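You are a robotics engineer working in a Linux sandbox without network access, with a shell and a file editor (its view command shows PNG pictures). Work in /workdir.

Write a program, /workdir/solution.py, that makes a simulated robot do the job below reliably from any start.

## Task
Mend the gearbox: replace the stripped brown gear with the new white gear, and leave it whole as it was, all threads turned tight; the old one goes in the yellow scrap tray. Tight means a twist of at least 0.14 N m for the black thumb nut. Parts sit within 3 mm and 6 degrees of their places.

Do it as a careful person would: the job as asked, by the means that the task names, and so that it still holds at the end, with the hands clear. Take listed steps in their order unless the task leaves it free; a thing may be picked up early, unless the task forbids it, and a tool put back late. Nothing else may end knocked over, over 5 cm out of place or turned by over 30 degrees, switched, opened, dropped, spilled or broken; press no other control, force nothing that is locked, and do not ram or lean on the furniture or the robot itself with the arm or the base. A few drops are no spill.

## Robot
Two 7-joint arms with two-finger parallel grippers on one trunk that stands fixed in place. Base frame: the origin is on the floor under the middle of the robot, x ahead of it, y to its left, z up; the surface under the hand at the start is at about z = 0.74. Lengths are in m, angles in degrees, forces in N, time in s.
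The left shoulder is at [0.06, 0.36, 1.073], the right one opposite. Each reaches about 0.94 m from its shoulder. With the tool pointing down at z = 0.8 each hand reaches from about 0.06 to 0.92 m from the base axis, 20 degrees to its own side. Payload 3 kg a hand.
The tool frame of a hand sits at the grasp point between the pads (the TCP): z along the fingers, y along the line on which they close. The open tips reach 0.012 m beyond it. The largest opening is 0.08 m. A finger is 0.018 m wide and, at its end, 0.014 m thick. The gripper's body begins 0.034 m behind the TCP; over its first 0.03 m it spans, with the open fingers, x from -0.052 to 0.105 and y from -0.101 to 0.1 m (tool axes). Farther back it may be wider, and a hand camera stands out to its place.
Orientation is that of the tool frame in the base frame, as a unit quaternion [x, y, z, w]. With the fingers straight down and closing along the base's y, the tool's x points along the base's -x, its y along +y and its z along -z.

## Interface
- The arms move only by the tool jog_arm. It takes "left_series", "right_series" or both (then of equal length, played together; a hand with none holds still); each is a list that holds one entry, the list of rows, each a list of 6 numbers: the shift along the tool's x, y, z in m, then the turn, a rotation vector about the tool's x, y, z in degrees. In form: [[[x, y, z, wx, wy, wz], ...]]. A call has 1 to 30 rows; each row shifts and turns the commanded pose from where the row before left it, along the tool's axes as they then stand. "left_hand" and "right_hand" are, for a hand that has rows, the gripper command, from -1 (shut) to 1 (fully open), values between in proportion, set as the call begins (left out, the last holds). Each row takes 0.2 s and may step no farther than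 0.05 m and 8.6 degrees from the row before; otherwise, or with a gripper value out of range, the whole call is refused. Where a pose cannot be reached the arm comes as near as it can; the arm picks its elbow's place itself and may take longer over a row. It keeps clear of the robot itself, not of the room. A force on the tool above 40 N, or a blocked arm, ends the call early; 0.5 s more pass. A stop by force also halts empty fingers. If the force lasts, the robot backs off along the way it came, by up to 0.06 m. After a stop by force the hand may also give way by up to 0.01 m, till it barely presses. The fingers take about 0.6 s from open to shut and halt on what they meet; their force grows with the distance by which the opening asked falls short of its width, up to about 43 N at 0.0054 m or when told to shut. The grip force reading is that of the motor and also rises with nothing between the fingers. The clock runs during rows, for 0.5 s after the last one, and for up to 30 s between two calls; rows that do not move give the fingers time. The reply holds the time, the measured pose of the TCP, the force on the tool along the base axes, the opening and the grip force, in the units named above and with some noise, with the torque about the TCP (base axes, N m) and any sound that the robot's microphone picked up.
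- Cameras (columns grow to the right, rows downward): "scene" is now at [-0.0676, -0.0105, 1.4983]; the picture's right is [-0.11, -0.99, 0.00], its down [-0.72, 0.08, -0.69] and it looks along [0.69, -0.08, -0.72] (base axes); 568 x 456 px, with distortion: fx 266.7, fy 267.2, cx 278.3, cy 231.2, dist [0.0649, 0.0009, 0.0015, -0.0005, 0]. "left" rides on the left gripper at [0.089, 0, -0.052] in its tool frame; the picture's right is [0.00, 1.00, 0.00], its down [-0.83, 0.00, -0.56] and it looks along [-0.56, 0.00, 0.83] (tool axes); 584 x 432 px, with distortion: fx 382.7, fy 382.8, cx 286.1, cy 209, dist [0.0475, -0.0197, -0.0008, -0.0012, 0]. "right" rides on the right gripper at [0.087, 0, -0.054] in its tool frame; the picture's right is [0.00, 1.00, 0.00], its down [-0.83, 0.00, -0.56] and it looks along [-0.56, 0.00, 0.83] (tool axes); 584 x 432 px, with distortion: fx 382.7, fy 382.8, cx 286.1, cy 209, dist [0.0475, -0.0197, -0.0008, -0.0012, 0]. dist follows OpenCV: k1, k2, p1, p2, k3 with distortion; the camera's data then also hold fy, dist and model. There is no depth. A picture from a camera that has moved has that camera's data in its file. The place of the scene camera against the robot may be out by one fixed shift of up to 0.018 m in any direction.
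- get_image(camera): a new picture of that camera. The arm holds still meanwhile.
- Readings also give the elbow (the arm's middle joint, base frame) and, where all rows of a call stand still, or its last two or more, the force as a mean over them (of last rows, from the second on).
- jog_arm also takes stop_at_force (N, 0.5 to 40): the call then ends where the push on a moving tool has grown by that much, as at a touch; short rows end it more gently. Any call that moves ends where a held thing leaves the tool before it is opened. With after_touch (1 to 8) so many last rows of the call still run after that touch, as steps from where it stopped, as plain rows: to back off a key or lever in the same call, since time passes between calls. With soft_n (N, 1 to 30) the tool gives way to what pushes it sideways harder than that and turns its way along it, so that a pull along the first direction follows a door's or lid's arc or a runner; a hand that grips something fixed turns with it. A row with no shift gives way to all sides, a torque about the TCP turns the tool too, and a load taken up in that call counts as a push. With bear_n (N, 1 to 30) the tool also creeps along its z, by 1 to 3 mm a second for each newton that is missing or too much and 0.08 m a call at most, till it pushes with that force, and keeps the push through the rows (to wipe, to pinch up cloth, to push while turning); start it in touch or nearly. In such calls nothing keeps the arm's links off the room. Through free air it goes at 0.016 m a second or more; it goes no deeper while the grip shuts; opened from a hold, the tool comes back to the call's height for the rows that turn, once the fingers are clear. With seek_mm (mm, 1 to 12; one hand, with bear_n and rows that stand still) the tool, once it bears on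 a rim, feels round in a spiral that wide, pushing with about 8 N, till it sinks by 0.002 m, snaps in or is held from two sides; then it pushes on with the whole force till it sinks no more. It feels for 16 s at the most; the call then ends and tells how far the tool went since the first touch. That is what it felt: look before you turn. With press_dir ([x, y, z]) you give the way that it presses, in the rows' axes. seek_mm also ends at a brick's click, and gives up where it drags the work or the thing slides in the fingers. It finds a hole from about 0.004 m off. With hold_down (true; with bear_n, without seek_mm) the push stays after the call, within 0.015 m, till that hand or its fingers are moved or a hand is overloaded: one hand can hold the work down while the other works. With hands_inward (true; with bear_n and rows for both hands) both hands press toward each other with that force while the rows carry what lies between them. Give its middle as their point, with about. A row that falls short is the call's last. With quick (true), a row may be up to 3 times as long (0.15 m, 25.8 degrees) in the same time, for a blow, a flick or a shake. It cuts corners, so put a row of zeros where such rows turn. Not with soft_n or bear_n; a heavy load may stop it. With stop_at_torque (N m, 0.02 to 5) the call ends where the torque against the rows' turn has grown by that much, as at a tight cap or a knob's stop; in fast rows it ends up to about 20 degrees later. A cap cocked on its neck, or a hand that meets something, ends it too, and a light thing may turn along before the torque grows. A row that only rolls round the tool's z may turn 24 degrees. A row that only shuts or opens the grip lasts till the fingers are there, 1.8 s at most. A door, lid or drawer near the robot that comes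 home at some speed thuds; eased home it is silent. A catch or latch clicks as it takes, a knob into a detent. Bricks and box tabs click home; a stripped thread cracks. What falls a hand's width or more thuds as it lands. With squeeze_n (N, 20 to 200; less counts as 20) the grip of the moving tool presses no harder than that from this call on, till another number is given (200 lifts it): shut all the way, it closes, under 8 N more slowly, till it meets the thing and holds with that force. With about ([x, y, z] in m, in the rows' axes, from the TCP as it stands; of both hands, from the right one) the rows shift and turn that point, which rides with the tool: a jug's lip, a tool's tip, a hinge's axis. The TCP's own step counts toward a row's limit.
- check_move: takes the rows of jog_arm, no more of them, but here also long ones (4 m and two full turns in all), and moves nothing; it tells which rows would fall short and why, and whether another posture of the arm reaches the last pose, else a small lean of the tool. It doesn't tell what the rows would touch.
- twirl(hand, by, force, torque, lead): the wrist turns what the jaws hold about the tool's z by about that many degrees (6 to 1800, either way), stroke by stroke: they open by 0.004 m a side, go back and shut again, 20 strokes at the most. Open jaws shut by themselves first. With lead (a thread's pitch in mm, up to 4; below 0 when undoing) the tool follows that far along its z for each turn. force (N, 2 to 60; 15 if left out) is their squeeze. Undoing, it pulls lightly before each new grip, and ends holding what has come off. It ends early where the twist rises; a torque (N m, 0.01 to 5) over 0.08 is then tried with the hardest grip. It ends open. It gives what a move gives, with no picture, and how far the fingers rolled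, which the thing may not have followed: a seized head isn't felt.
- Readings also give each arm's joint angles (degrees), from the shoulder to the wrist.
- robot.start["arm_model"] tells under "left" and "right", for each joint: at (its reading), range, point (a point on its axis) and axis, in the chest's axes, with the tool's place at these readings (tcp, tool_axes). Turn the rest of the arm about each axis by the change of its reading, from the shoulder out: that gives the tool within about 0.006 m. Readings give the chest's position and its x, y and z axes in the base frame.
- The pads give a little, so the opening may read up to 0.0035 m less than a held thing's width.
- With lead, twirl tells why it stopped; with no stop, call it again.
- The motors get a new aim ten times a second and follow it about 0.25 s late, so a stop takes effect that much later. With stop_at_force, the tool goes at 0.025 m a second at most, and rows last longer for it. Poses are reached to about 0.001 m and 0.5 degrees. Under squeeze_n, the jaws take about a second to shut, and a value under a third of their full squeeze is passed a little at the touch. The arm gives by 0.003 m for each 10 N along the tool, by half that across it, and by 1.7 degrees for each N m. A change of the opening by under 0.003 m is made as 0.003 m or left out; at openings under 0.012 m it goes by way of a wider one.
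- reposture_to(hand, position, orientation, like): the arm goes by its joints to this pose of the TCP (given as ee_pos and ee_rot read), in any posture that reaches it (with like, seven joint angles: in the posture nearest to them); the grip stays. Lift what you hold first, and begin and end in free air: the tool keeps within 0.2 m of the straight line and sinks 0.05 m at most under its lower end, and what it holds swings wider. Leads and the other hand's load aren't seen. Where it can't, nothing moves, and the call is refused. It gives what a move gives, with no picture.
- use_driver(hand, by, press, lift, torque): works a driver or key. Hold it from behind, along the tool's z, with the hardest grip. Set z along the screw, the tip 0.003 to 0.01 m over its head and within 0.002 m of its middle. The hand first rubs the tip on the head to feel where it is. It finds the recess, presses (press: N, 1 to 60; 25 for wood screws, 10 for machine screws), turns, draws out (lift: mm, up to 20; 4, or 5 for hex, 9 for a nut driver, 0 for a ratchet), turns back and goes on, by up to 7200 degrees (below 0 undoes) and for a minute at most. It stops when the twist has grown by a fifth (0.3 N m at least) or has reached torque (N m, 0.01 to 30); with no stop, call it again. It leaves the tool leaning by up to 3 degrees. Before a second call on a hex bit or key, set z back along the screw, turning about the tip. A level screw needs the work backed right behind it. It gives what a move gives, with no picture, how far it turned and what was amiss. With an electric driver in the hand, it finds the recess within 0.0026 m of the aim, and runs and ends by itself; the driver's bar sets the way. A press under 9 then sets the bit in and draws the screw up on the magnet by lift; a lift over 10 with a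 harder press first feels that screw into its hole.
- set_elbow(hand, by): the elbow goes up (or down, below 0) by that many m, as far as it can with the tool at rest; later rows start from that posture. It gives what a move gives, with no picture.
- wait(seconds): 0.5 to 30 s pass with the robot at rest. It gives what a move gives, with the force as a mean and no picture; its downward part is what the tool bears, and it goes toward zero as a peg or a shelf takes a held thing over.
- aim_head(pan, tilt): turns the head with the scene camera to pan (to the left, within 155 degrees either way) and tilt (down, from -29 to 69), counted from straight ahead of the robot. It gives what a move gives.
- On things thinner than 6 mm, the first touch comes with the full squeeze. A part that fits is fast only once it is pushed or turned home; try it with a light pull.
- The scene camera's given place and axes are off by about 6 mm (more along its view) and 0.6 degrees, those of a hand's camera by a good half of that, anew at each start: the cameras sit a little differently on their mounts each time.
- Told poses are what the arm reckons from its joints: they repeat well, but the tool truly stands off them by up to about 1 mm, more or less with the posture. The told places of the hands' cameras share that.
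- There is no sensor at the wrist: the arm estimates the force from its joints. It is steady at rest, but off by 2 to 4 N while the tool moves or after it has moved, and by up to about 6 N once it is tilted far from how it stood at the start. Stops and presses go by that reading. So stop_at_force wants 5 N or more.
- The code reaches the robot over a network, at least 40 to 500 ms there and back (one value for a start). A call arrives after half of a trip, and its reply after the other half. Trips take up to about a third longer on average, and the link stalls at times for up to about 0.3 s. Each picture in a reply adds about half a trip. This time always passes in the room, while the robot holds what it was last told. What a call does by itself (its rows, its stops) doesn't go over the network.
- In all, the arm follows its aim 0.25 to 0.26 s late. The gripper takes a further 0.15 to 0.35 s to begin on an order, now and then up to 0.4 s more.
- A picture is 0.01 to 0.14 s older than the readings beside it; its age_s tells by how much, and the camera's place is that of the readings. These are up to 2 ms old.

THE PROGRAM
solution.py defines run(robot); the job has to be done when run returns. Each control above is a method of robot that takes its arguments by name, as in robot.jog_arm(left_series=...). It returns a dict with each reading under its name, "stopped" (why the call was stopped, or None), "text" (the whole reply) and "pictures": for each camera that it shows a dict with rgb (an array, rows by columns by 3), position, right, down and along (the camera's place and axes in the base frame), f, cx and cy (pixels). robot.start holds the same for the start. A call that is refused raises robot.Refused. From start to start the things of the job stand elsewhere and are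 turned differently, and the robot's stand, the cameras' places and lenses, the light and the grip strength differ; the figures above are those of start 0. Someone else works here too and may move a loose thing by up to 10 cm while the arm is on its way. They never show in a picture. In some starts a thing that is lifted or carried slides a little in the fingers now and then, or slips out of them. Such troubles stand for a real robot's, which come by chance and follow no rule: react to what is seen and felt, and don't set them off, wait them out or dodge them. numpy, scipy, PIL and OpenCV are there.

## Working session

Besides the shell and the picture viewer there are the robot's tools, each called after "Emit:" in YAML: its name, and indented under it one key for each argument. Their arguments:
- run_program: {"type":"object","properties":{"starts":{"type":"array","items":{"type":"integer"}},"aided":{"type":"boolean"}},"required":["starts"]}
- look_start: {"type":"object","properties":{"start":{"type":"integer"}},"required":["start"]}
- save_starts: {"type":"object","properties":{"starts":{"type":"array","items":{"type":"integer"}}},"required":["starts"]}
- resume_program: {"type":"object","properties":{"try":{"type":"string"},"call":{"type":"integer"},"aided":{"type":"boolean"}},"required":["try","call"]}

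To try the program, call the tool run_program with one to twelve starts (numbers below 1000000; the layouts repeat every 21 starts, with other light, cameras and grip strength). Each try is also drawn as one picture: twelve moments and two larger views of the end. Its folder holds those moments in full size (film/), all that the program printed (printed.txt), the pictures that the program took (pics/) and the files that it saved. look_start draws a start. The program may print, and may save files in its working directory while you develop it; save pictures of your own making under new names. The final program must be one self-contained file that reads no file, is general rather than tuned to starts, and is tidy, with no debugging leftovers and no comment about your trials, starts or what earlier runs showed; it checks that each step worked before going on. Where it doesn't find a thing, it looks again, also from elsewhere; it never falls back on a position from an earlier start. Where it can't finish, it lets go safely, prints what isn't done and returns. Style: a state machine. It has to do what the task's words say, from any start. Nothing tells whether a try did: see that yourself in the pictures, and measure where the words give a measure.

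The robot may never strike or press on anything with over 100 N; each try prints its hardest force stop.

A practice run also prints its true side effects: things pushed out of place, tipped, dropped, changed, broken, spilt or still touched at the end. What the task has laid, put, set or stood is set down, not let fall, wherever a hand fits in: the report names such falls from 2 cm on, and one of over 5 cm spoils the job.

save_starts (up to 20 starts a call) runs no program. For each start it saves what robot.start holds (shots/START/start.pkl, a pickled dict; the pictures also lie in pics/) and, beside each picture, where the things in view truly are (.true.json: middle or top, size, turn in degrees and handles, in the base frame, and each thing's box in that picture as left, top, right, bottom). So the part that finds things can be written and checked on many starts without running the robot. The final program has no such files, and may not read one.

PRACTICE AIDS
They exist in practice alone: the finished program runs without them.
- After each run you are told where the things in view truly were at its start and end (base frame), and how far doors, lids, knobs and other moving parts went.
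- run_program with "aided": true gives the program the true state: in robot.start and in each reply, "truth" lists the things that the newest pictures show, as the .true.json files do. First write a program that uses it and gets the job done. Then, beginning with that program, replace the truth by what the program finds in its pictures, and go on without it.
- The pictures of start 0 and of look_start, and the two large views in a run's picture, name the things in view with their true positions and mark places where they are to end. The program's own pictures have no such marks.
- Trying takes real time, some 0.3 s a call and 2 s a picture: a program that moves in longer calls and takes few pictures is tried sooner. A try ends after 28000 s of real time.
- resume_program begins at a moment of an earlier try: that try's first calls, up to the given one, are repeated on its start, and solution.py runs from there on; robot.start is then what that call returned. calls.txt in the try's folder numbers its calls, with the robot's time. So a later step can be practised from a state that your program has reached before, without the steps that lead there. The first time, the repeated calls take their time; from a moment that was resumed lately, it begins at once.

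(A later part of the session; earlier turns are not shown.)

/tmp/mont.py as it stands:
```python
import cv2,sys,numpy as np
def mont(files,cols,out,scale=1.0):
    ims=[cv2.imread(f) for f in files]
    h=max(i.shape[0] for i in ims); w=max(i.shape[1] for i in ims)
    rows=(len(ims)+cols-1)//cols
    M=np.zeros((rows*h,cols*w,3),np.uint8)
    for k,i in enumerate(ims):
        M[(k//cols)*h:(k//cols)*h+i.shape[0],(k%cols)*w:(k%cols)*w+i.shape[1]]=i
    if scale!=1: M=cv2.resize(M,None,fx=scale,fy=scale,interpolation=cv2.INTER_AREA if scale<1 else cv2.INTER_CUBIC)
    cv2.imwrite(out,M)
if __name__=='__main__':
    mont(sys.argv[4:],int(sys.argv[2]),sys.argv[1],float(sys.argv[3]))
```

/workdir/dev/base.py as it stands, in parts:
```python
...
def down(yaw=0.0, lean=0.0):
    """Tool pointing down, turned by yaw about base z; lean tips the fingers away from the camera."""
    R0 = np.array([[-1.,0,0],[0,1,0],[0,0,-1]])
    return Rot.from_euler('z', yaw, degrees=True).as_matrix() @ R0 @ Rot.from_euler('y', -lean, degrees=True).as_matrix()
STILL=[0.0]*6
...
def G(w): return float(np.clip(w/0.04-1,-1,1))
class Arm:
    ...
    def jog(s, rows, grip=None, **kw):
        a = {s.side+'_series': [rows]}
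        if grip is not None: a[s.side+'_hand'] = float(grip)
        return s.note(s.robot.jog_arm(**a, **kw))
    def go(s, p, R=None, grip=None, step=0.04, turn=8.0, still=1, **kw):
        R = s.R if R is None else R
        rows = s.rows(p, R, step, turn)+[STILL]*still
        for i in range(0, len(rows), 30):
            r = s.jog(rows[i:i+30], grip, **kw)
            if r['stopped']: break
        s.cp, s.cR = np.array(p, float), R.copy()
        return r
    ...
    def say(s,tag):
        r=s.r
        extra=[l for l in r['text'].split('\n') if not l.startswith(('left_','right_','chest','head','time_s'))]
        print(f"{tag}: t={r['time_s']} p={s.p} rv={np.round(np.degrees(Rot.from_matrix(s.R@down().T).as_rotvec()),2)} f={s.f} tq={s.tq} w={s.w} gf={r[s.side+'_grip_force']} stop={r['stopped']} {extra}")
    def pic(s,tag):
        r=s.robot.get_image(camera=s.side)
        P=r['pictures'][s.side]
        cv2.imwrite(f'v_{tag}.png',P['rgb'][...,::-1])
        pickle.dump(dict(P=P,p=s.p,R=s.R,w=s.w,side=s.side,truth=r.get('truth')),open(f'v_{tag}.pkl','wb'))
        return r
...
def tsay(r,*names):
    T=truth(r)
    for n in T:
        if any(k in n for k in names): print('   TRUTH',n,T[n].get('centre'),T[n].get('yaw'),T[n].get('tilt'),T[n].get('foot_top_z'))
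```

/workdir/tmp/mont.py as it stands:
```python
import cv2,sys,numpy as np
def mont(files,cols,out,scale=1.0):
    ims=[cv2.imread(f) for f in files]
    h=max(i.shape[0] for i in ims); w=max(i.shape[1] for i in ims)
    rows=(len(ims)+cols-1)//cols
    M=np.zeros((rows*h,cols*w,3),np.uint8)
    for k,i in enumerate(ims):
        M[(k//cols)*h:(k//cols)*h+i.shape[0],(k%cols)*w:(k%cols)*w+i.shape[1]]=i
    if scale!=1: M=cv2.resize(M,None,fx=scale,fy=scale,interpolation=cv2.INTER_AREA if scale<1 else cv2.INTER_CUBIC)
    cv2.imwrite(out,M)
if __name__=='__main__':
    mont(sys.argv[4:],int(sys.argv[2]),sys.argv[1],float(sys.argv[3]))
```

View /workdir/tmp/a.png

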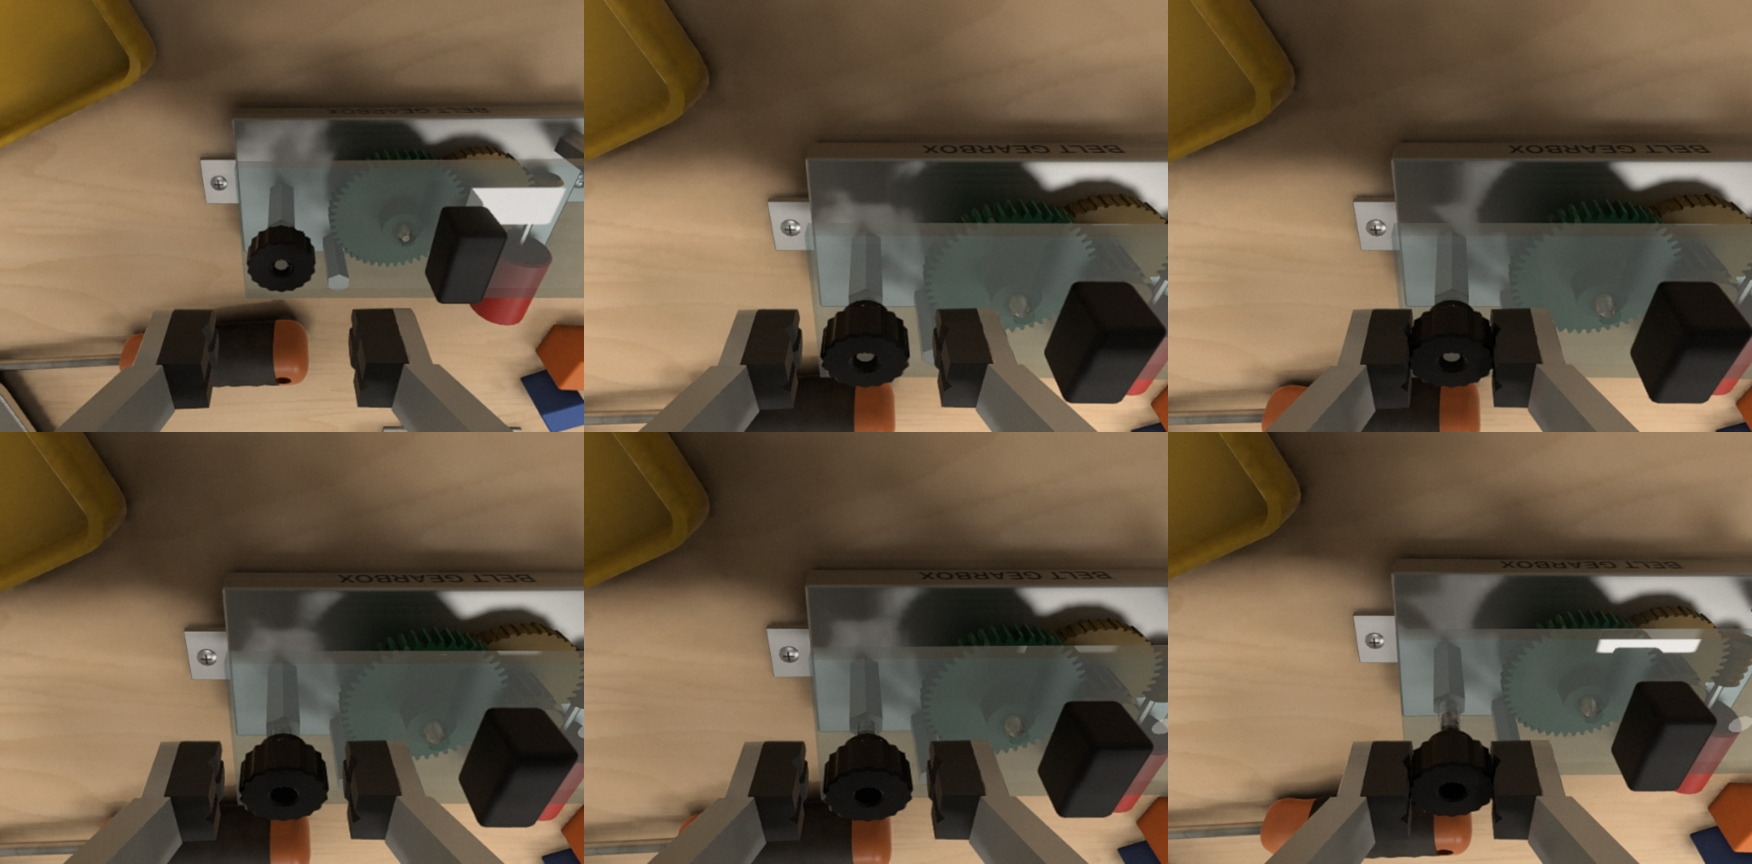

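```bash
cd /workdir && cat > dev/ex3.py <<'E'
def run(robot):
    A = Arm(robot,'left',robot.start)
    R=down(0)
    A.go([0.735,0.0,0.86],R,still=3)
    p0=A.p.copy()
    def rep(tag):
        print(tag, np.round((A.p-p0)*1000,1), np.round(np.degrees(Rot.from_matrix(A.R@down().T).as_rotvec()),2), A.f, A.r['time_s'])
    rep('start')
    for k in range(2):
        A.jog([STILL]); rep('still')
    for k in range(5):
        A.jog([[0,0.0002,0,0,0,0],STILL]); rep('y+.2')
    for k in range(5):
        A.jog([[0,-0.0002,0,0,0,0],STILL]); rep('y-.2')
    for k in range(4):
        A.jog([[0.0002,0,0,0,0,0],STILL]); rep('x-.2')
    for k in range(4):
        A.jog([[-0.0002,0,0,0,0,0],STILL]); rep('x+.2')
    for k in range(4):
        A.jog([[0,0,0.001,0,0,0],STILL]); rep('z-1')
    for k in range(4):
        A.jog([[0,0,-0.001,0,0,0],STILL]); rep('z+1')
    for k in range(3):
        A.jog([[0,0,0.005,0,0,0]]*4+[STILL]); rep('z-20')
        A.jog([[0,0,-0.005,0,0,0]]*4+[STILL]); rep('z+20')
    for k in range(3):
        A.jog([[0,0,0.001,0,0,0]]*10+[STILL],stop_at_force=6); rep('z-10 sf')
        A.jog([[0,0,-0.005,0,0,0]]*2+[STILL]); rep('z+10')
    for k in range(4):
        A.jog([[0,0,0.000001,0,0,0],STILL]); rep('tiny')
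    print(robot.check_move(left_series=[[[-0.2,0,0,0,0,0]]]))
    print(robot.check_move(left_series=[[[-0.01,0,0,0,0,0]]]))
    A.jog([[-0.02,0,0,0,0,0]]*6+[STILL]); A.say('far')
    A.jog([[0.02,0,0,0,0,0]]*2+[STILL]); A.say('back')
E
cat dev/base.py dev/ex3.py > solution.py
```

```text
(no output)
```

Emit:
run_program:
  starts: [0]
  aided: true

```text
start 0: the program ran to its end; ended at 76 s after 49 calls; force stops 0; side effects: none; picture: runs/006_start0/film.png
truly, at the start (base frame, m): new white gear middle [0.629, 0.123, 0.751], turned -67.0 degrees; large green gear middle [0.735, 0.021, 0.766], turned -90.0 degrees; clear gearbox cover middle [0.735, 0.028, 0.788], turned -90.0 degrees; black thumb nut middle [0.735, -0.022, 0.79], turned -90.0 degrees; stripped brown gear middle [0.735, 0.052, 0.765], turned -90.0 degrees; scrap top [0.666, -0.131, 0.744], turned -66.0 degrees; yellow scrap tray middle [0.666, -0.131, 0.751], turned -66.0 degrees; cross screwdriver middle [0.845, -0.11, 0.755], turned -82.0 degrees; white block middle [0.838, 0.194, 0.752], turned -22.0 degrees; green block middle [0.843, 0.246, 0.752], turned -39.0 degrees; orange block middle [0.843, 0.142, 0.752], turned -5.0 degrees; parts scale tare button middle [0.874, -0.325, 0.759], slid to -0.0 (shut 0.0, open 0.002); front carton flap middle [0.878, 0.387, 0.825], turned to 25.0 degrees (shut 180.0, open 0.0)
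truly, at the end (base frame, m): new white gear middle [0.629, 0.123, 0.751], turned -67.0 degrees; large green gear middle [0.735, 0.021, 0.766], turned -90.0 degrees; clear gearbox cover middle [0.735, 0.028, 0.788], turned -90.0 degrees; black thumb nut middle [0.735, -0.022, 0.79], turned -90.0 degrees; stripped brown gear middle [0.735, 0.052, 0.765], turned -90.0 degrees; scrap top [0.666, -0.131, 0.744], turned -66.0 degrees; cross screwdriver middle [0.845, -0.11, 0.755], turned -82.0 degrees; yellow scrap tray middle [0.666, -0.131, 0.751], turned -66.0 degrees; orange block middle [0.843, 0.142, 0.752], turned -5.0 degrees; blue block middle [0.885, 0.146, 0.752], turned -56.0 degrees; white block middle [0.838, 0.194, 0.752], turned -22.0 degrees; yellow block middle [0.89, 0.198, 0.752], turned -73.0 degrees; belt speed dial middle [0.995, 0.076, 0.786], turned to 0.0 degrees (shut -120.0, open 120.0); green block middle [0.843, 0.246, 0.752], turned -39.0 degrees; belt toggle switch middle [0.995, 0.125, 0.792], turned to 0.0 degrees (shut 0.0, open 25.0); red block middle [0.885, 0.25, 0.752], turned -90.0 degrees
truly, parts that move: parts scale tare button slides from 0 (shut) to 2 (open) mm: -0 at the start, -0 to -0 on the way, -0 at the end; front carton flap turns from 180 (shut) to 0 (open) degrees: 25 at the start, 25 to 25 on the way, 25 at the end; belt speed dial turns from -120 (shut) to 120 (open) degrees: 0 at the start, 0 to 0 on the way, 0 at the end; belt toggle switch turns from 0 (shut) to 25 (open) degrees: 0 at the start, 0 to 0 on the way, 0 at the end
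tre': [0.735, -0.022, 0.79], 'size': [0.021, 0.021, 0.014], 'yaw': -90.0, 'tilt': 0, 'foot_top_z': [0.783, 0.797]}, {'name': 'stripped brown gear', 'centre': [0.735, 0.052, 0.765], 'size': [0.043, 0.043, 0.022], 'yaw': -90.0, 'tilt': 0, 'foot_top_z': [0.754, 0.777]}, {'name': 'scrap', 'top': [0.666, -0.131, 0.744], 'size': [0.104, 0.084], 'yaw': -66.0}, {'name': 'cross screwdriver', 'centre': [0.845, -0.11, 0.755], 'size': [0.204, 0.034, 0.031], 'yaw': -82.0, 'tilt': 0, 'foot_top_z': [0.74, 0.771], 'handles': [[0.837, -0.054, 0.755]]}, {'name': 'yellow scrap tray', 'centre': [0.666, -0.131, 0.751], 'size': [0.11, 0.09, 0.022], 'yaw': -66.0, 'tilt': 0, 'foot_top_z': [0.74, 0.762]}, {'name': 'orange block', 'centre': [0.843, 0.142, 0.752], 'size': [0.025, 0.025, 0.025], 'yaw': -5.0, 'tilt': 0, 'foot_top_z': [0.74, 0.765]}, {'name': 'blue block', 'centre': [0.885, 0.146, 0.752], 'size': [0.025, 0.025, 0.025], 'yaw': -56.0, 'tilt': 0, 'foot_top_z': [0.74, 0.765]}, {'name': 'white block', 'centre': [0.838, 0.194, 0.752], 'size': [0.025, 0.025, 0.025], 'yaw': -22.0, 'tilt': 0, 'foot_top_z': [0.74, 0.765]}, {'name': 'yellow block', 'centre': [0.89, 0.198, 0.752], 'size': [0.025, 0.025, 0.025], 'yaw': -73.0, 'tilt': 0, 'foot_top_z': [0.74, 0.765]}, {'name': 'belt speed dial', 'centre': [0.995, 0.076, 0.786], 'handles': [[0.995, 0.076, 0.788]], 'moves': 'turns', 'axis': [0.0, 0.0, -1.0], 'pivot': [0.995, 0.076, 0.78], 'now': 0.0, 'shut_open': [-120.0, 120.0]}, {'name': 'green block', 'centre': [0.843, 0.246, 0.752], 'size': [0.025, 0.025, 0.025], 'yaw': -39.0, 'tilt': 0, 'foot_top_z': [0.74, 0.765]}, {'name': 'belt toggle switch', 'centre': [0.995, 0.125, 0.792], 'handles': [[0.995, 0.125, 0.798]], 'moves': 'turns', 'axis': [1.0, 0.0, 0.0], 'pivot': [0.995, 0.125, 0.78], 'now': 0.0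, 'shut_open': [0.0, 25.0]}, {'name': 'red block', 'centre': [0.885, 0.25, 0.752], 'size': [0.025, 0.025, 0.025], 'yaw': -90.0, 'tilt': 0, 'foot_top_z': [0.74, 0.765]}], 'pictures': {}}
far: t=74.5 p=[0.7829 0.0012 0.8598] rv=[ 0.    0.   -0.11] f=[0.2 1.  0.9] tq=[0.09 0.16 0.09] w=0.0799 gf=0.0 stop=None ['left hand out of reach, approached as far as the arm can: row 3 (row 3: the arm is stretched; short by 0.012 m and 0.0 degrees)', "left joints allow a turn about the tool's z of: [240.0, -90.0]"]
back: t=76.1 p=[0.7433 0.0011 0.8596] rv=[ 0.    0.   -0.11] f=[0.7 0.1 1.1] tq=[0.19 0.3  0.04] w=0.0799 gf=0.1 stop=None ["left joints allow a turn about the tool's z of: [250.0, -100.0]"]
```

```bash
cd /workdir; cat $(ls -d runs/* | tail -1)/printed.txt | cut -c1-600 | head -48
```

```text
start [0. 0. 0.] [ 0.    0.   -0.11] [ 0.3  0.3 -1.1] 3.2
still [0.  0.  0.1] [ 0.    0.   -0.11] [ 0.2  0.3 -1.1] 4.3
still [0. 0. 0.] [ 0.    0.   -0.11] [ 0.2  0.2 -1.2] 5.5
y+.2 [0. 0. 0.] [ 0.    0.   -0.11] [ 0.2  0.4 -1.3] 6.8
y+.2 [0. 0. 0.] [ 0.    0.   -0.11] [ 0.4  0.4 -1.2] 8.2
y+.2 [0. 0. 0.] [ 0.    0.   -0.11] [ 0.3  0.3 -1.1] 9.5
y+.2 [0.  1.2 0.1] [ 0.    0.   -0.11] [ 0.3  0.2 -0.8] 10.9
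y+.2 [0.  1.1 0. ] [ 0.    0.   -0.11] [ 0.3  0.2 -0.7] 12.2
y-.2 [0.  1.2 0. ] [ 0.    0.   -0.11] [ 0.3  0.2 -0.8] 13.6
y-.2 [0.  1.2 0. ] [ 0.    0.   -0.11] [ 0.3  0.1 -0.8] 14.9
y-.2 [-0.2  0.   0. ] [ 0.    0.   -0.11] [ 0.   0.5 -0.4] 16.3
y-.2 [-0.1  0.1  0. ] [ 0.    0.   -0.11] [ 0.1  0.5 -0.3] 17.6
y-.2 [-0.1  0.1  0. ] [ 0.    0.   -0.11] [ 0.1  0.4 -0.4] 19.0
x-.2 [-0.1  0.1  0. ] [ 0.    0.   -0.11] [ 0.2  0.5 -0.4] 20.3
x-.2 [-0.1  0.1  0. ] [ 0.    0.   -0.11] [ 0.   0.5 -0.3] 21.7
x-.2 [-0.1  0.1  0. ] [ 0.    0.   -0.11] [ 0.1  0.5 -0.3] 23.0
x-.2 [-0.1  0.1  0. ] [ 0.    0.   -0.11] [ 0.2  0.4 -0.3] 24.4
x+.2 [-0.1  0.1  0. ] [ 0.    0.   -0.11] [ 0.1  0.5 -0.2] 25.7
x+.2 [-0.1  0.1  0. ] [ 0.    0.   -0.11] [ 0.1  0.5 -0.2] 27.1
x+.2 [-0.1  0.1  0. ] [ 0.    0.   -0.11] [ 0.1  0.5 -0.3] 28.4
x+.2 [-0.1  0.1  0. ] [ 0.    0.   -0.11] [ 0.1  0.3 -0.3] 29.8
z-1 [ 0.   0.2 -0.9] [ 0.    0.   -0.11] [ 0.1 -0.2 -0.1] 31.1
z-1 [ 0.1  0.2 -2.1] [ 0.    0.   -0.11] [ 0.1 -0.2 -0.2] 32.5
z-1 [ 0.  0. -3.] [ 0.    0.   -0.11] [ 0.1 -0.2 -0.2] 33.8
z-1 [-0.1  0.3 -3.8] [ 0.    0.   -0.11] [-0.3  0.   0.1] 35.2
z+1 [-0.2  0.1 -2.8] [ 0.    0.   -0.11] [ 0.  -0.3 -0.1] 36.5
z+1 [ 0.   0.  -1.6] [ 0.    0.   -0.11] [ 0.3 -0.6 -0.5] 37.9
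z+1 [-0.2  0.  -0.7] [ 0.    0.   -0.11] [ 0.  -0.2 -0.6] 39.2
z+1 [-0.2  0.1  0.3] [ 0.    0.   -0.11] [ 0.5 -0.7  0. ] 40.6
z-20 [  0.3   0.1 -19.9] [ 0.    0.   -0.11] [ 0.1 -1.1  0.8] 42.5
z+20 [ 0.5  0.  -0.4] [ 0.    0.   -0.11] [-0.3 -0.6  0.1] 44.6
z-20 [  0.3  -0.2 -20.1] [ 0.    0.   -0.11] [-0.2 -0.8  0.4] 46.6
z+20 [0.4 0.1 0.2] [ 0.    0.   -0.11] [ 0.  -0.7 -0.3] 48.5
z-20 [ -0.1   0.  -20.7] [ 0.    0.   -0.11] [0.7 0.5 1. ] 50.5
z+20 [ 0.3  0.1 -0.2] [ 0.    0.   -0.11] [0.6 0.2 0.1] 52.5
z-10 sf [  0.2   0.  -10.4] [ 0.    0.   -0.11] [0.1 0.3 0.4] 55.6
z+10 [ 0.1 -0.2 -0.1] [ 0.    0.   -0.11] [1.  0.7 0.4] 57.2
z-10 sf [  0.1  -0.4 -10.4] [ 0.    0.   -0.11] [-0.2 -0.6  2. ] 60.3
z+10 [ 0.2 -0.4 -0.2] [ 0.    0.   -0.11] [0.3 0.5 0.9] 61.9
z-10 sf [  0.3  -0.8 -10.2] [ 0.    0.   -0.11] [-0.9  0.3  1.4] 65.0
z+10 [0.4 0.1 0.1] [ 0.    0.   -0.11] [-1.4 -0.3  0.6] 66.5
tiny [0.4 0.  0.1] [ 0.    0.   -0.11] [-1.4 -0.4  0.6] 67.9
tiny [0.4 0.1 0.1] [ 0.    0.   -0.11] [-1.4 -0.3  0.7] 69.2
tiny [0.4 0.1 0.1] [ 0.    0.   -0.11] [-1.4 -0.4  0.5] 70.6
tiny [0.4 0.  0.1] [ 0.    0.   -0.11] [-1.4 -0.3  0.6] 72.0
{'stopped': None, 'text': 'left hand would fall short: row 1 (row 1: the arm is stretched; short by 0.152 m and 0.0 degrees; no clear posture reaches the last pose from here)', 'left hand would fall short': 'row 1 (row 1: the arm is stretched; short by 0.152 m and 0.0 degrees; no clear posture reaches the last pose from here)', 'truth': [{'name': 'new white gear', 'centre': [0.629, 0.123, 0.751], 'size': [0.043, 0.043, 0.022], 'yaw': -67.0, 'tilt': 0, 'foot_top_z': [0.74, 0.763]}, {'name': 'large green gear', 'centre': [0.735, 0.021, 0.766], 'size': [0.047, 0.047, 0.023], 'yaw': -90.0, 'tilt':
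{'stopped': None, 'text': 'every row is in reach', 'every row is in reach': '', 'truth': [{'name': 'new white gear', 'centre': [0.629, 0.123, 0.751], 'size': [0.043, 0.043, 0.022], 'yaw': -67.0, 'tilt': 0, 'foot_top_z': [0.74, 0.763]}, {'name': 'large green gear', 'centre': [0.735, 0.021, 0.766], 'size': [0.047, 0.047, 0.023], 'yaw': -90.0, 'tilt': 0, 'foot_top_z': [0.754, 0.777]}, {'name': 'clear gearbox cover', 'centre': [0.735, 0.028, 0.788], 'size': [0.129, 0.056, 0.021], 'yaw': -90.0, 'tilt': 0, 'foot_top_z': [0.778, 0.799]}, {'name': 'black thumb nut', 'centre': [0.735, -0.022, 0.79], 's
far: t=74.5 p=[0.7829 0.0012 0.8598] rv=[ 0.    0.   -0.11] f=[0.2 1.  0.9] tq=[0.09 0.16 0.09] w=0.0799 gf=0.0 stop=None ['left hand out of reach, approached as far as the arm can: row 3 (row 3: the arm is stretched; short by 0.012 m and 0.0 degrees)', "left joints allow a turn about the tool's z of: [240.0, -90.0]"]
```

```bash
cd /workdir && cat >> dev/base.py <<'E'
def shift(A,d,step=0.02,still=1,grip=None,**kw):
    d=np.array(d,float); n=max(1,int(np.ceil(np.linalg.norm(d)/step)))
    return A.jog([[float(v) for v in A.R.T@d/n]+[0,0,0]]*n+[STILL]*still,grip,**kw)
def touch(A,depth,force=6,step=0.002):
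    return shift(A,[0,0,-depth],step=step,still=0,stop_at_force=force)
E
cat > dev/ex4.py <<'E'
def run(robot):
    A = Arm(robot,'left',robot.start)
    R=down(0)
    shift(A,[0,0,0.02],step=0.01); A.say('lifted'); A.pic('nut_held')
    A.go([0.65,-0.02,0.80],R); A.pic('nut_held2')
    A.go([0.65,-0.02,0.77],R)
    touch(A,0.025); A.say('nut touch')
    A.jog([STILL]*4,grip=G(0.04)); A.say('open')
    shift(A,[0,0,0.05]); tsay(A.pic('nut_table'),'nut')
    A.go([0.735,0.0,0.85],R); A.pic('cover_above')
    A.go([0.735,0.035,0.83],R,grip=G(0.03)); A.pic('cover_above2')
    A.go([0.735,0.035,0.798],R,step=0.01); A.pic('cover_at')
    A.jog([STILL]*5,grip=-1,squeeze_n=30); A.say('cover shut'); A.pic('cover_shut')
    shift(A,[0,0,0.012],step=0.002); A.say('cover up'); 
    shift(A,[0,0,0.02],step=0.01); A.say('cover up'); tsay(A.pic('cover_held'),'cover')
    A.go([0.70,0.24,0.83],R); A.pic('cover_held2')
    A.go([0.70,0.24,0.775],R)
    touch(A,0.025); A.say('cover touch')
    A.jog([STILL]*4,grip=G(0.04)); A.say('open')
    shift(A,[0,0,0.07]); tsay(A.pic('cover_table'),'cover')
    c=np.array([0.735,0.03,0.77])
    for yaw,lean,dist in [(0,0,0.07),(0,25,0.06),(-90,0,0.07),(70,0,0.07)]:
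        Rk=down(yaw,lean); A.go(c-Rk[:,2]*dist,Rk); A.pic(f'open_{yaw}_{lean}')
    A.go([0.735,0.021,0.81],R,grip=G(0.022)); A.pic('green_above')
    A.go([0.735,0.021,0.79],R)
    touch(A,0.02); A.say('green touch')
    shift(A,[0,0,0.003]); A.say('green at'); A.pic('green_at')
    A.jog([STILL]*5,grip=-1,squeeze_n=30); A.say('green shut'); A.pic('green_shut')
    shift(A,[0,0,0.028],step=0.003); A.say('green up'); 
    shift(A,[0,0,0.02],step=0.01); A.say('green up'); tsay(A.pic('green_held'),'gear')
    A.go([0.64,0.04,0.82],R); A.pic('green_held2')
    A.go([0.64,0.04,0.78],R)
    touch(A,0.025); A.say('green touch table')
    A.jog([STILL]*4,grip=G(0.04)); A.say('open')
    shift(A,[0,0,0.05]); tsay(A.pic('green_table'),'gear')
    A.go([0.735,0.052,0.83],R,grip=G(0.022)); A.pic('brown_above')
    A.go([0.735,0.052,0.79],R)
    touch(A,0.025); A.say('brown touch')
    shift(A,[0,0,0.006]); A.say('brown at'); A.pic('brown_at')
    A.jog([STILL]*5,grip=-1,squeeze_n=30); A.say('brown shut'); A.pic('brown_shut')
    shift(A,[0,0,0.028],step=0.003); A.say('brown up'); 
    shift(A,[0,0,0.02],step=0.01); A.say('brown up'); tsay(A.pic('brown_held'),'gear')
    A.go([0.666,-0.131,0.82],R); A.pic('brown_held2')
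    A.go([0.666,-0.131,0.78],R)
    touch(A,0.025); A.say('brown touch tray')
    A.jog([STILL]*4,grip=G(0.03)); A.say('open')
    shift(A,[0,0,0.07]); tsay(A.pic('brown_tray'),'gear')
    for yaw,lean,dist in [(0,0,0.07),(0,25,0.06),(-90,0,0.07),(70,0,0.07)]:
        Rk=down(yaw,lean); A.go(c-Rk[:,2]*dist,Rk); A.pic(f'bare_{yaw}_{lean}')
    A.go([0.629,0.123,0.83],R); A.pic('white_above2')
    A.go([0.629,0.123,0.80],R,grip=G(0.024)); A.pic('white_above')
    A.go([0.629,0.123,0.765],R,step=0.01); A.pic('white_at')
    A.jog([STILL]*5,grip=-1,squeeze_n=30); A.say('white shut'); A.pic('white_shut')
    shift(A,[0,0,0.06],step=0.01); A.say('white up'); tsay(A.pic('white_held'),'gear')
    A.go([0.735,0.052,0.825],R); A.pic('white_over')
E
cat dev/base.py dev/ex4.py > solution.py
```

```text
(no output)
```

Emit:
resume_program:
  try: "runs/005_start0"
  call: 22
  aided: true

```text
start 0: the program ran to its end; ended at 351 s after 91 calls; force stops 4, the hardest at 46 N; side effects: gb new is still touched; picture: runs/007_start0/film.png
truly, at the start (base frame, m): new white gear middle [0.629, 0.123, 0.751], turned -67.0 degrees; large green gear middle [0.735, 0.021, 0.766], turned -90.0 degrees; clear gearbox cover middle [0.735, 0.028, 0.788], turned -90.0 degrees; black thumb nut middle [0.735, -0.022, 0.79], turned -90.0 degrees; stripped brown gear middle [0.735, 0.052, 0.765], turned -90.0 degrees; scrap top [0.666, -0.131, 0.744], turned -66.0 degrees; yellow scrap tray middle [0.666, -0.131, 0.751], turned -66.0 degrees; cross screwdriver middle [0.845, -0.11, 0.755], turned -82.0 degrees; white block middle [0.838, 0.194, 0.752], turned -22.0 degrees; green block middle [0.843, 0.246, 0.752], turned -39.0 degrees; orange block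 middle [0.843, 0.142, 0.752], turned -5.0 degrees; parts scale tare button middle [0.874, -0.325, 0.759], slid to -0.0 (shut 0.0, open 0.002); front carton flap middle [0.878, 0.387, 0.825], turned to 25.0 degrees (shut 180.0, open 0.0)
truly, at the end (base frame, m): new white gear middle [0.735, 0.052, 0.811], turned -67.0 degrees; large green gear middle [0.735, 0.021, 0.766], turned -90.0 degrees; clear gearbox cover middle [0.701, 0.232, 0.75], turned -90.0 degrees; black thumb nut middle [0.65, -0.021, 0.747], turned -90.0 degrees; stripped brown gear middle [0.735, 0.052, 0.765], turned -90.0 degrees; scrap top [0.667, -0.127, 0.744], turned -66.0 degrees; orange block middle [0.843, 0.142, 0.752], turned -5.0 degrees; white block middle [0.838, 0.194, 0.752], turned -22.0 degrees; blue block middle [0.885, 0.146, 0.752], turned -56.0 degrees; cross screwdriver middle [0.845, -0.11, 0.755], turned -82.0 degrees; yellow scrap tray middle [0.667, -0.127, 0.751], turned -66.0 degrees; yellow block middle [0.89, 0.198, 0.752], turned -73.0 degrees; green block middle [0.843, 0.246, 0.752], turned -39.0 degrees; red block middle [0.885, 0.25, 0.752], turned -90.0 degrees; catch tray middle [1.107, -0.021, 0.754], turned -90.0 degrees; parts scale middle [0.96, -0.27, 0.749], turned -90.0 degrees
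truly, parts that move: parts scale tare button slides from 0 (shut) to 2 (open) mm: -0 at the start, -0 to -0 on the way, -0 at the end; front carton flap turns from 180 (shut) to 0 (open) degrees: 25 at the start, 25 to 25 on the way, 25 at the end; belt speed dial turns from -120 (shut) to 120 (open) degrees: 0 at the start, 0 to 0 on the way, 0 at the end; belt toggle switch turns from 0 (shut) to 25 (open) degrees: 0 at the start, 0 to 0 on the way, 0 at the end
56] rv=[-0.23  0.   -0.11] f=[0.5 0.2 1. ] tq=[ 0.11 -0.02 -0.02] w=0.0 gf=0.1 stop=None ["left joints allow a turn about the tool's z of: [250.0, -110.0]", 'stops so far: 4, the hardest at 46 N']
brown up: t=302.3 p=[0.7348 0.0522 0.8233] rv=[-0.23  0.   -0.11] f=[-1.  -0.8  0.7] tq=[ 0.04 -0.11 -0.01] w=0.0 gf=0.1 stop=None ["left joints allow a turn about the tool's z of: [250.0, -110.0]", 'stops so far: 4, the hardest at 46 N']
brown up: t=303.9 p=[0.7353 0.0519 0.8431] rv=[-0.23  0.   -0.11] f=[-0.7  0.3  0.2] tq=[0.19 0.02 0.06] w=0.0 gf=0.2 stop=None ["left joints allow a turn about the tool's z of: [250.0, -110.0]", 'stops so far: 4, the hardest at 46 N']
   TRUTH new white gear [0.629, 0.123, 0.751] -67.0 0 [0.74, 0.763]
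   TRUTH large green gear [0.735, 0.021, 0.766] -90.0 0 [0.754, 0.777]
   TRUTH clear gearbox cover [0.701, 0.232, 0.75] -90.0 0 [0.74, 0.761]
   TRUTH stripped brown gear [0.735, 0.052, 0.765] -90.0 0 [0.754, 0.777]
brown touch tray: t=312.5 p=[ 0.6669 -0.1312  0.7565] rv=[-0.11  0.    0.11] f=[-1.2  1.1  3.5] tq=[ 0.16  0.01 -0.08] w=0.0 gf=0.2 stop=None ["left joints allow a turn about the tool's z of: [260.0, -80.0]", 'stops so far: 4, the hardest at 46 N']
open: t=314.8 p=[ 0.6667 -0.1322  0.7566] rv=[-0.11 -0.11  0.11] f=[-0.4 -0.4  4.1] tq=[ 0.1   0.01 -0.07] w=0.0299 gf=0.1 stop=None ["left joints allow a turn about the tool's z of: [260.0, -80.0]", 'stops so far: 4, the hardest at 46 N']
   TRUTH new white gear [0.629, 0.123, 0.751] -67.0 0 [0.74, 0.763]
   TRUTH large green gear [0.735, 0.021, 0.766] -90.0 0 [0.754, 0.777]
   TRUTH clear gearbox cover [0.701, 0.232, 0.75] -90.0 0 [0.74, 0.761]
   TRUTH stripped brown gear [0.735, 0.052, 0.765] -90.0 0 [0.754, 0.777]
white shut: t=344.3 p=[0.6294 0.1232 0.7651] rv=[ 0.34 -0.11  0.  ] f=[ 0.2 -0.5  1.3] tq=[0.29 0.02 0.03] w=0.0126 gf=26.6 stop=None ["left joints allow a turn about the tool's z of: [270.0, -130.0]", 'stops so far: 4, the hardest at 46 N']
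white up: t=347.3 p=[0.629  0.1234 0.8251] rv=[ 0.34 -0.11  0.  ] f=[-0.2 -0.6 -0.5] tq=[ 0.24  0.1  -0.13] w=0.0126 gf=27.1 stop=None ["left joints allow a turn about the tool's z of: [270.0, -130.0]", 'stops so far: 4, the hardest at 46 N']
   TRUTH new white gear [0.629, 0.124, 0.811] -67.0 0 [0.8, 0.823]
   TRUTH large green gear [0.735, 0.021, 0.766] -90.0 0 [0.754, 0.777]
   TRUTH clear gearbox cover [0.701, 0.232, 0.75] -90.0 0 [0.74, 0.761]
   TRUTH stripped brown gear [0.735, 0.052, 0.765] -90.0 0 [0.754, 0.777]
```

```bash
cd /workdir; cat $(ls -d runs/* | tail -1)/printed.txt | sed 's/\["left joints allow.*//' | cut -c1-250 | head -70
```

```text
lifted: t=205.1 p=[ 0.735  -0.0228  0.8292] rv=[ 1.95 -0.8   1.26] f=[0.7 0.1 0.3] tq=[ 0.12  0.17 -0.12] w=0.0202 gf=22.2 stop=None 
nut touch: t=212.9 p=[ 0.6502 -0.0207  0.7553] rv=[-0.34  0.11  0.11] f=[ 0.1 -0.4  0.5] tq=[ 0.2   0.23 -0.05] w=0.0202 gf=21.3 stop=stopped in row 11 (left hand): the force on the tool changed by as much as was asked; the commanded pose now lies on
open: t=215.0 p=[ 0.6502 -0.0207  0.7553] rv=[-0.34  0.11  0.11] f=[ 0.2 -0.2  0.5] tq=[ 0.18  0.24 -0.06] w=0.0403 gf=0.0 stop=None 
   TRUTH black thumb nut [0.65, -0.021, 0.747] -90.0 0 [0.74, 0.754]
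cover shut: t=227.7 p=[0.7348 0.0357 0.7979] rv=[0.   0.11 0.  ] f=[ 0.9 -1.4 -0.5] tq=[0.21 0.06 0.1 ] w=0.0144 gf=23.3 stop=None 
cover up: t=230.7 p=[0.7348 0.0351 0.8097] rv=[0. 0. 0.] f=[-0.4 -0.7 -0.5] tq=[ 0.05 -0.09 -0.11] w=0.0144 gf=23.1 stop=None 
cover up: t=232.2 p=[0.7355 0.0354 0.8298] rv=[0. 0. 0.] f=[-1.  -0.6  0.4] tq=[ 0.03 -0.03  0.18] w=0.0144 gf=23.0 stop=None 
   TRUTH clear gearbox cover [0.736, 0.028, 0.82] -90.0 0 [0.81, 0.831]
cover touch: t=240.8 p=[0.7011 0.2398 0.7599] rv=[0. 0. 0.] f=[0.6 0.1 1.3] tq=[ 0.28  0.12 -0.05] w=0.0144 gf=23.5 stop=stopped in row 11 (left hand): the force on the tool changed by as much as was asked; the commanded pose now lies on the row's li
open: t=242.8 p=[0.7011 0.2397 0.7599] rv=[0. 0. 0.] f=[0.5 0.1 1.5] tq=[ 0.26  0.12 -0.04] w=0.0396 gf=0.0 stop=None 
   TRUTH clear gearbox cover [0.701, 0.232, 0.75] -90.0 0 [0.74, 0.761]
green touch: t=268.3 p=[0.7353 0.0205 0.789 ] rv=[0.23 0.23 0.  ] f=[-1.   0.7  0.6] tq=[ 0.23 -0.01  0.05] w=0.0216 gf=0.1 stop=stopped in row 4 (left hand): the force on the tool changed by as much as was asked; the commanded pose now lies on the r
green at: t=269.6 p=[0.7353 0.0206 0.7917] rv=[0.11 0.11 0.  ] f=[-0.3  0.3  0.1] tq=[ 0.19 -0.06  0.03] w=0.0216 gf=0.0 stop=None 
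green shut: t=273.1 p=[0.7352 0.0205 0.7915] rv=[0.11 0.23 0.  ] f=[0.  0.3 0. ] tq=[ 0.17 -0.04  0.  ] w=0.0047 gf=25.6 stop=None 
green up: t=276.3 p=[0.7352 0.0205 0.7916] rv=[0.   0.11 0.  ] f=[ 3.3 -0.9  0. ] tq=[ 0.13 -0.09 -0.03] w=0.0047 gf=25.6 stop=stopped in row 8 (left hand): the force on the tool passed its limit at 43 N (the readings are from after the stop); the co
green up: t=277.9 p=[0.7349 0.0204 0.792 ] rv=[0.23 0.   0.  ] f=[ 5.4 -1.  -0.5] tq=[-0.03 -0.1  -0.01] w=0.0047 gf=26.3 stop=stopped in row 3 (left hand): the force on the tool passed its limit at 46 N (the readings are from after the stop); the co
   TRUTH new white gear [0.629, 0.123, 0.751] -67.0 0 [0.74, 0.763]
   TRUTH large green gear [0.735, 0.021, 0.766] -90.0 0 [0.754, 0.777]
   TRUTH clear gearbox cover [0.701, 0.232, 0.75] -90.0 0 [0.74, 0.761]
   TRUTH stripped brown gear [0.735, 0.052, 0.765] -90.0 0 [0.754, 0.777]
green touch table: t=283.6 p=[0.7339 0.0208 0.7921] rv=[-0.34 -1.95  0.23] f=[-0.2  0.4  0.3] tq=[ 0.13 -0.12 -0.01] w=0.0047 gf=25.1 stop=stopped in row 4 (left hand): the force on the tool changed by as much as was asked; the commanded pose now lie
open: t=285.8 p=[0.7321 0.0155 0.7918] rv=[-0.92 -2.06 -0.23] f=[ 2.5 -8.8 -1.7] tq=[-0.16  0.15 -0.11] w=0.0389 gf=0.0 stop=None 
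   TRUTH new white gear [0.629, 0.123, 0.751] -67.0 0 [0.74, 0.763]
   TRUTH large green gear [0.735, 0.021, 0.766] -90.0 0 [0.754, 0.777]
   TRUTH clear gearbox cover [0.701, 0.232, 0.75] -90.0 0 [0.74, 0.761]
   TRUTH stripped brown gear [0.735, 0.052, 0.765] -90.0 0 [0.754, 0.777]
brown touch: t=293.7 p=[0.7353 0.052  0.7895] rv=[-0.34  0.   -0.11] f=[1.1 0.  2. ] tq=[ 0.1   0.07 -0.06] w=0.022 gf=0.0 stop=stopped in row 4 (left hand): the force on the tool changed by as much as was asked; the commanded pose now lies on the ro
brown at: t=295.1 p=[0.7353 0.0522 0.7958] rv=[-0.23  0.   -0.11] f=[0.5 0.1 1.2] tq=[ 0.12 -0.02 -0.02] w=0.022 gf=0.1 stop=None 
brown shut: t=298.5 p=[0.7353 0.0522 0.7956] rv=[-0.23  0.   -0.11] f=[0.5 0.2 1. ] tq=[ 0.11 -0.02 -0.02] w=0.0 gf=0.1 stop=None 
brown up: t=302.3 p=[0.7348 0.0522 0.8233] rv=[-0.23  0.   -0.11] f=[-1.  -0.8  0.7] tq=[ 0.04 -0.11 -0.01] w=0.0 gf=0.1 stop=None 
brown up: t=303.9 p=[0.7353 0.0519 0.8431] rv=[-0.23  0.   -0.11] f=[-0.7  0.3  0.2] tq=[0.19 0.02 0.06] w=0.0 gf=0.2 stop=None 
   TRUTH new white gear [0.629, 0.123, 0.751] -67.0 0 [0.74, 0.763]
   TRUTH large green gear [0.735, 0.021, 0.766] -90.0 0 [0.754, 0.777]
   TRUTH clear gearbox cover [0.701, 0.232, 0.75] -90.0 0 [0.74, 0.761]
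   TRUTH stripped brown gear [0.735, 0.052, 0.765] -90.0 0 [0.754, 0.777]
brown touch tray: t=312.5 p=[ 0.6669 -0.1312  0.7565] rv=[-0.11  0.    0.11] f=[-1.2  1.1  3.5] tq=[ 0.16  0.01 -0.08] w=0.0 gf=0.2 stop=None 
open: t=314.8 p=[ 0.6667 -0.1322  0.7566] rv=[-0.11 -0.11  0.11] f=[-0.4 -0.4  4.1] tq=[ 0.1   0.01 -0.07] w=0.0299 gf=0.1 stop=None 
   TRUTH new white gear [0.629, 0.123, 0.751] -67.0 0 [0.74, 0.763]
   TRUTH large green gear [0.735, 0.021, 0.766] -90.0 0 [0.754, 0.777]
   TRUTH clear gearbox cover [0.701, 0.232, 0.75] -90.0 0 [0.74, 0.761]
   TRUTH stripped brown gear [0.735, 0.052, 0.765] -90.0 0 [0.754, 0.777]
white shut: t=344.3 p=[0.6294 0.1232 0.7651] rv=[ 0.34 -0.11  0.  ] f=[ 0.2 -0.5  1.3] tq=[0.29 0.02 0.03] w=0.0126 gf=26.6 stop=None 
white up: t=347.3 p=[0.629  0.1234 0.8251] rv=[ 0.34 -0.11  0.  ] f=[-0.2 -0.6 -0.5] tq=[ 0.24  0.1  -0.13] w=0.0126 gf=27.1 stop=None 
   TRUTH new white gear [0.629, 0.124, 0.811] -67.0 0 [0.8, 0.823]
   TRUTH large green gear [0.735, 0.021, 0.766] -90.0 0 [0.754, 0.777]
   TRUTH clear gearbox cover [0.701, 0.232, 0.75] -90.0 0 [0.74, 0.761]
   TRUTH stripped brown gear [0.735, 0.052, 0.765] -90.0 0 [0.754, 0.777]
```

```bash
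cd /workdir && python3 tmp/mont.py tmp/a.png 3 1 runs/007_start0/v_{open_0_0,open_0_25,open_-90_0,open_70_0,green_above,green_at,green_shut,brown_above,brown_at}.png; python3 tmp/mont.py tmp/b.png 3 1 runs/007_start0/v_{nut_held,nut_table,cover_above2,cover_held,cover_table,white_above2,white_at,white_held,white_over}.png
```

```text
(no output)
```

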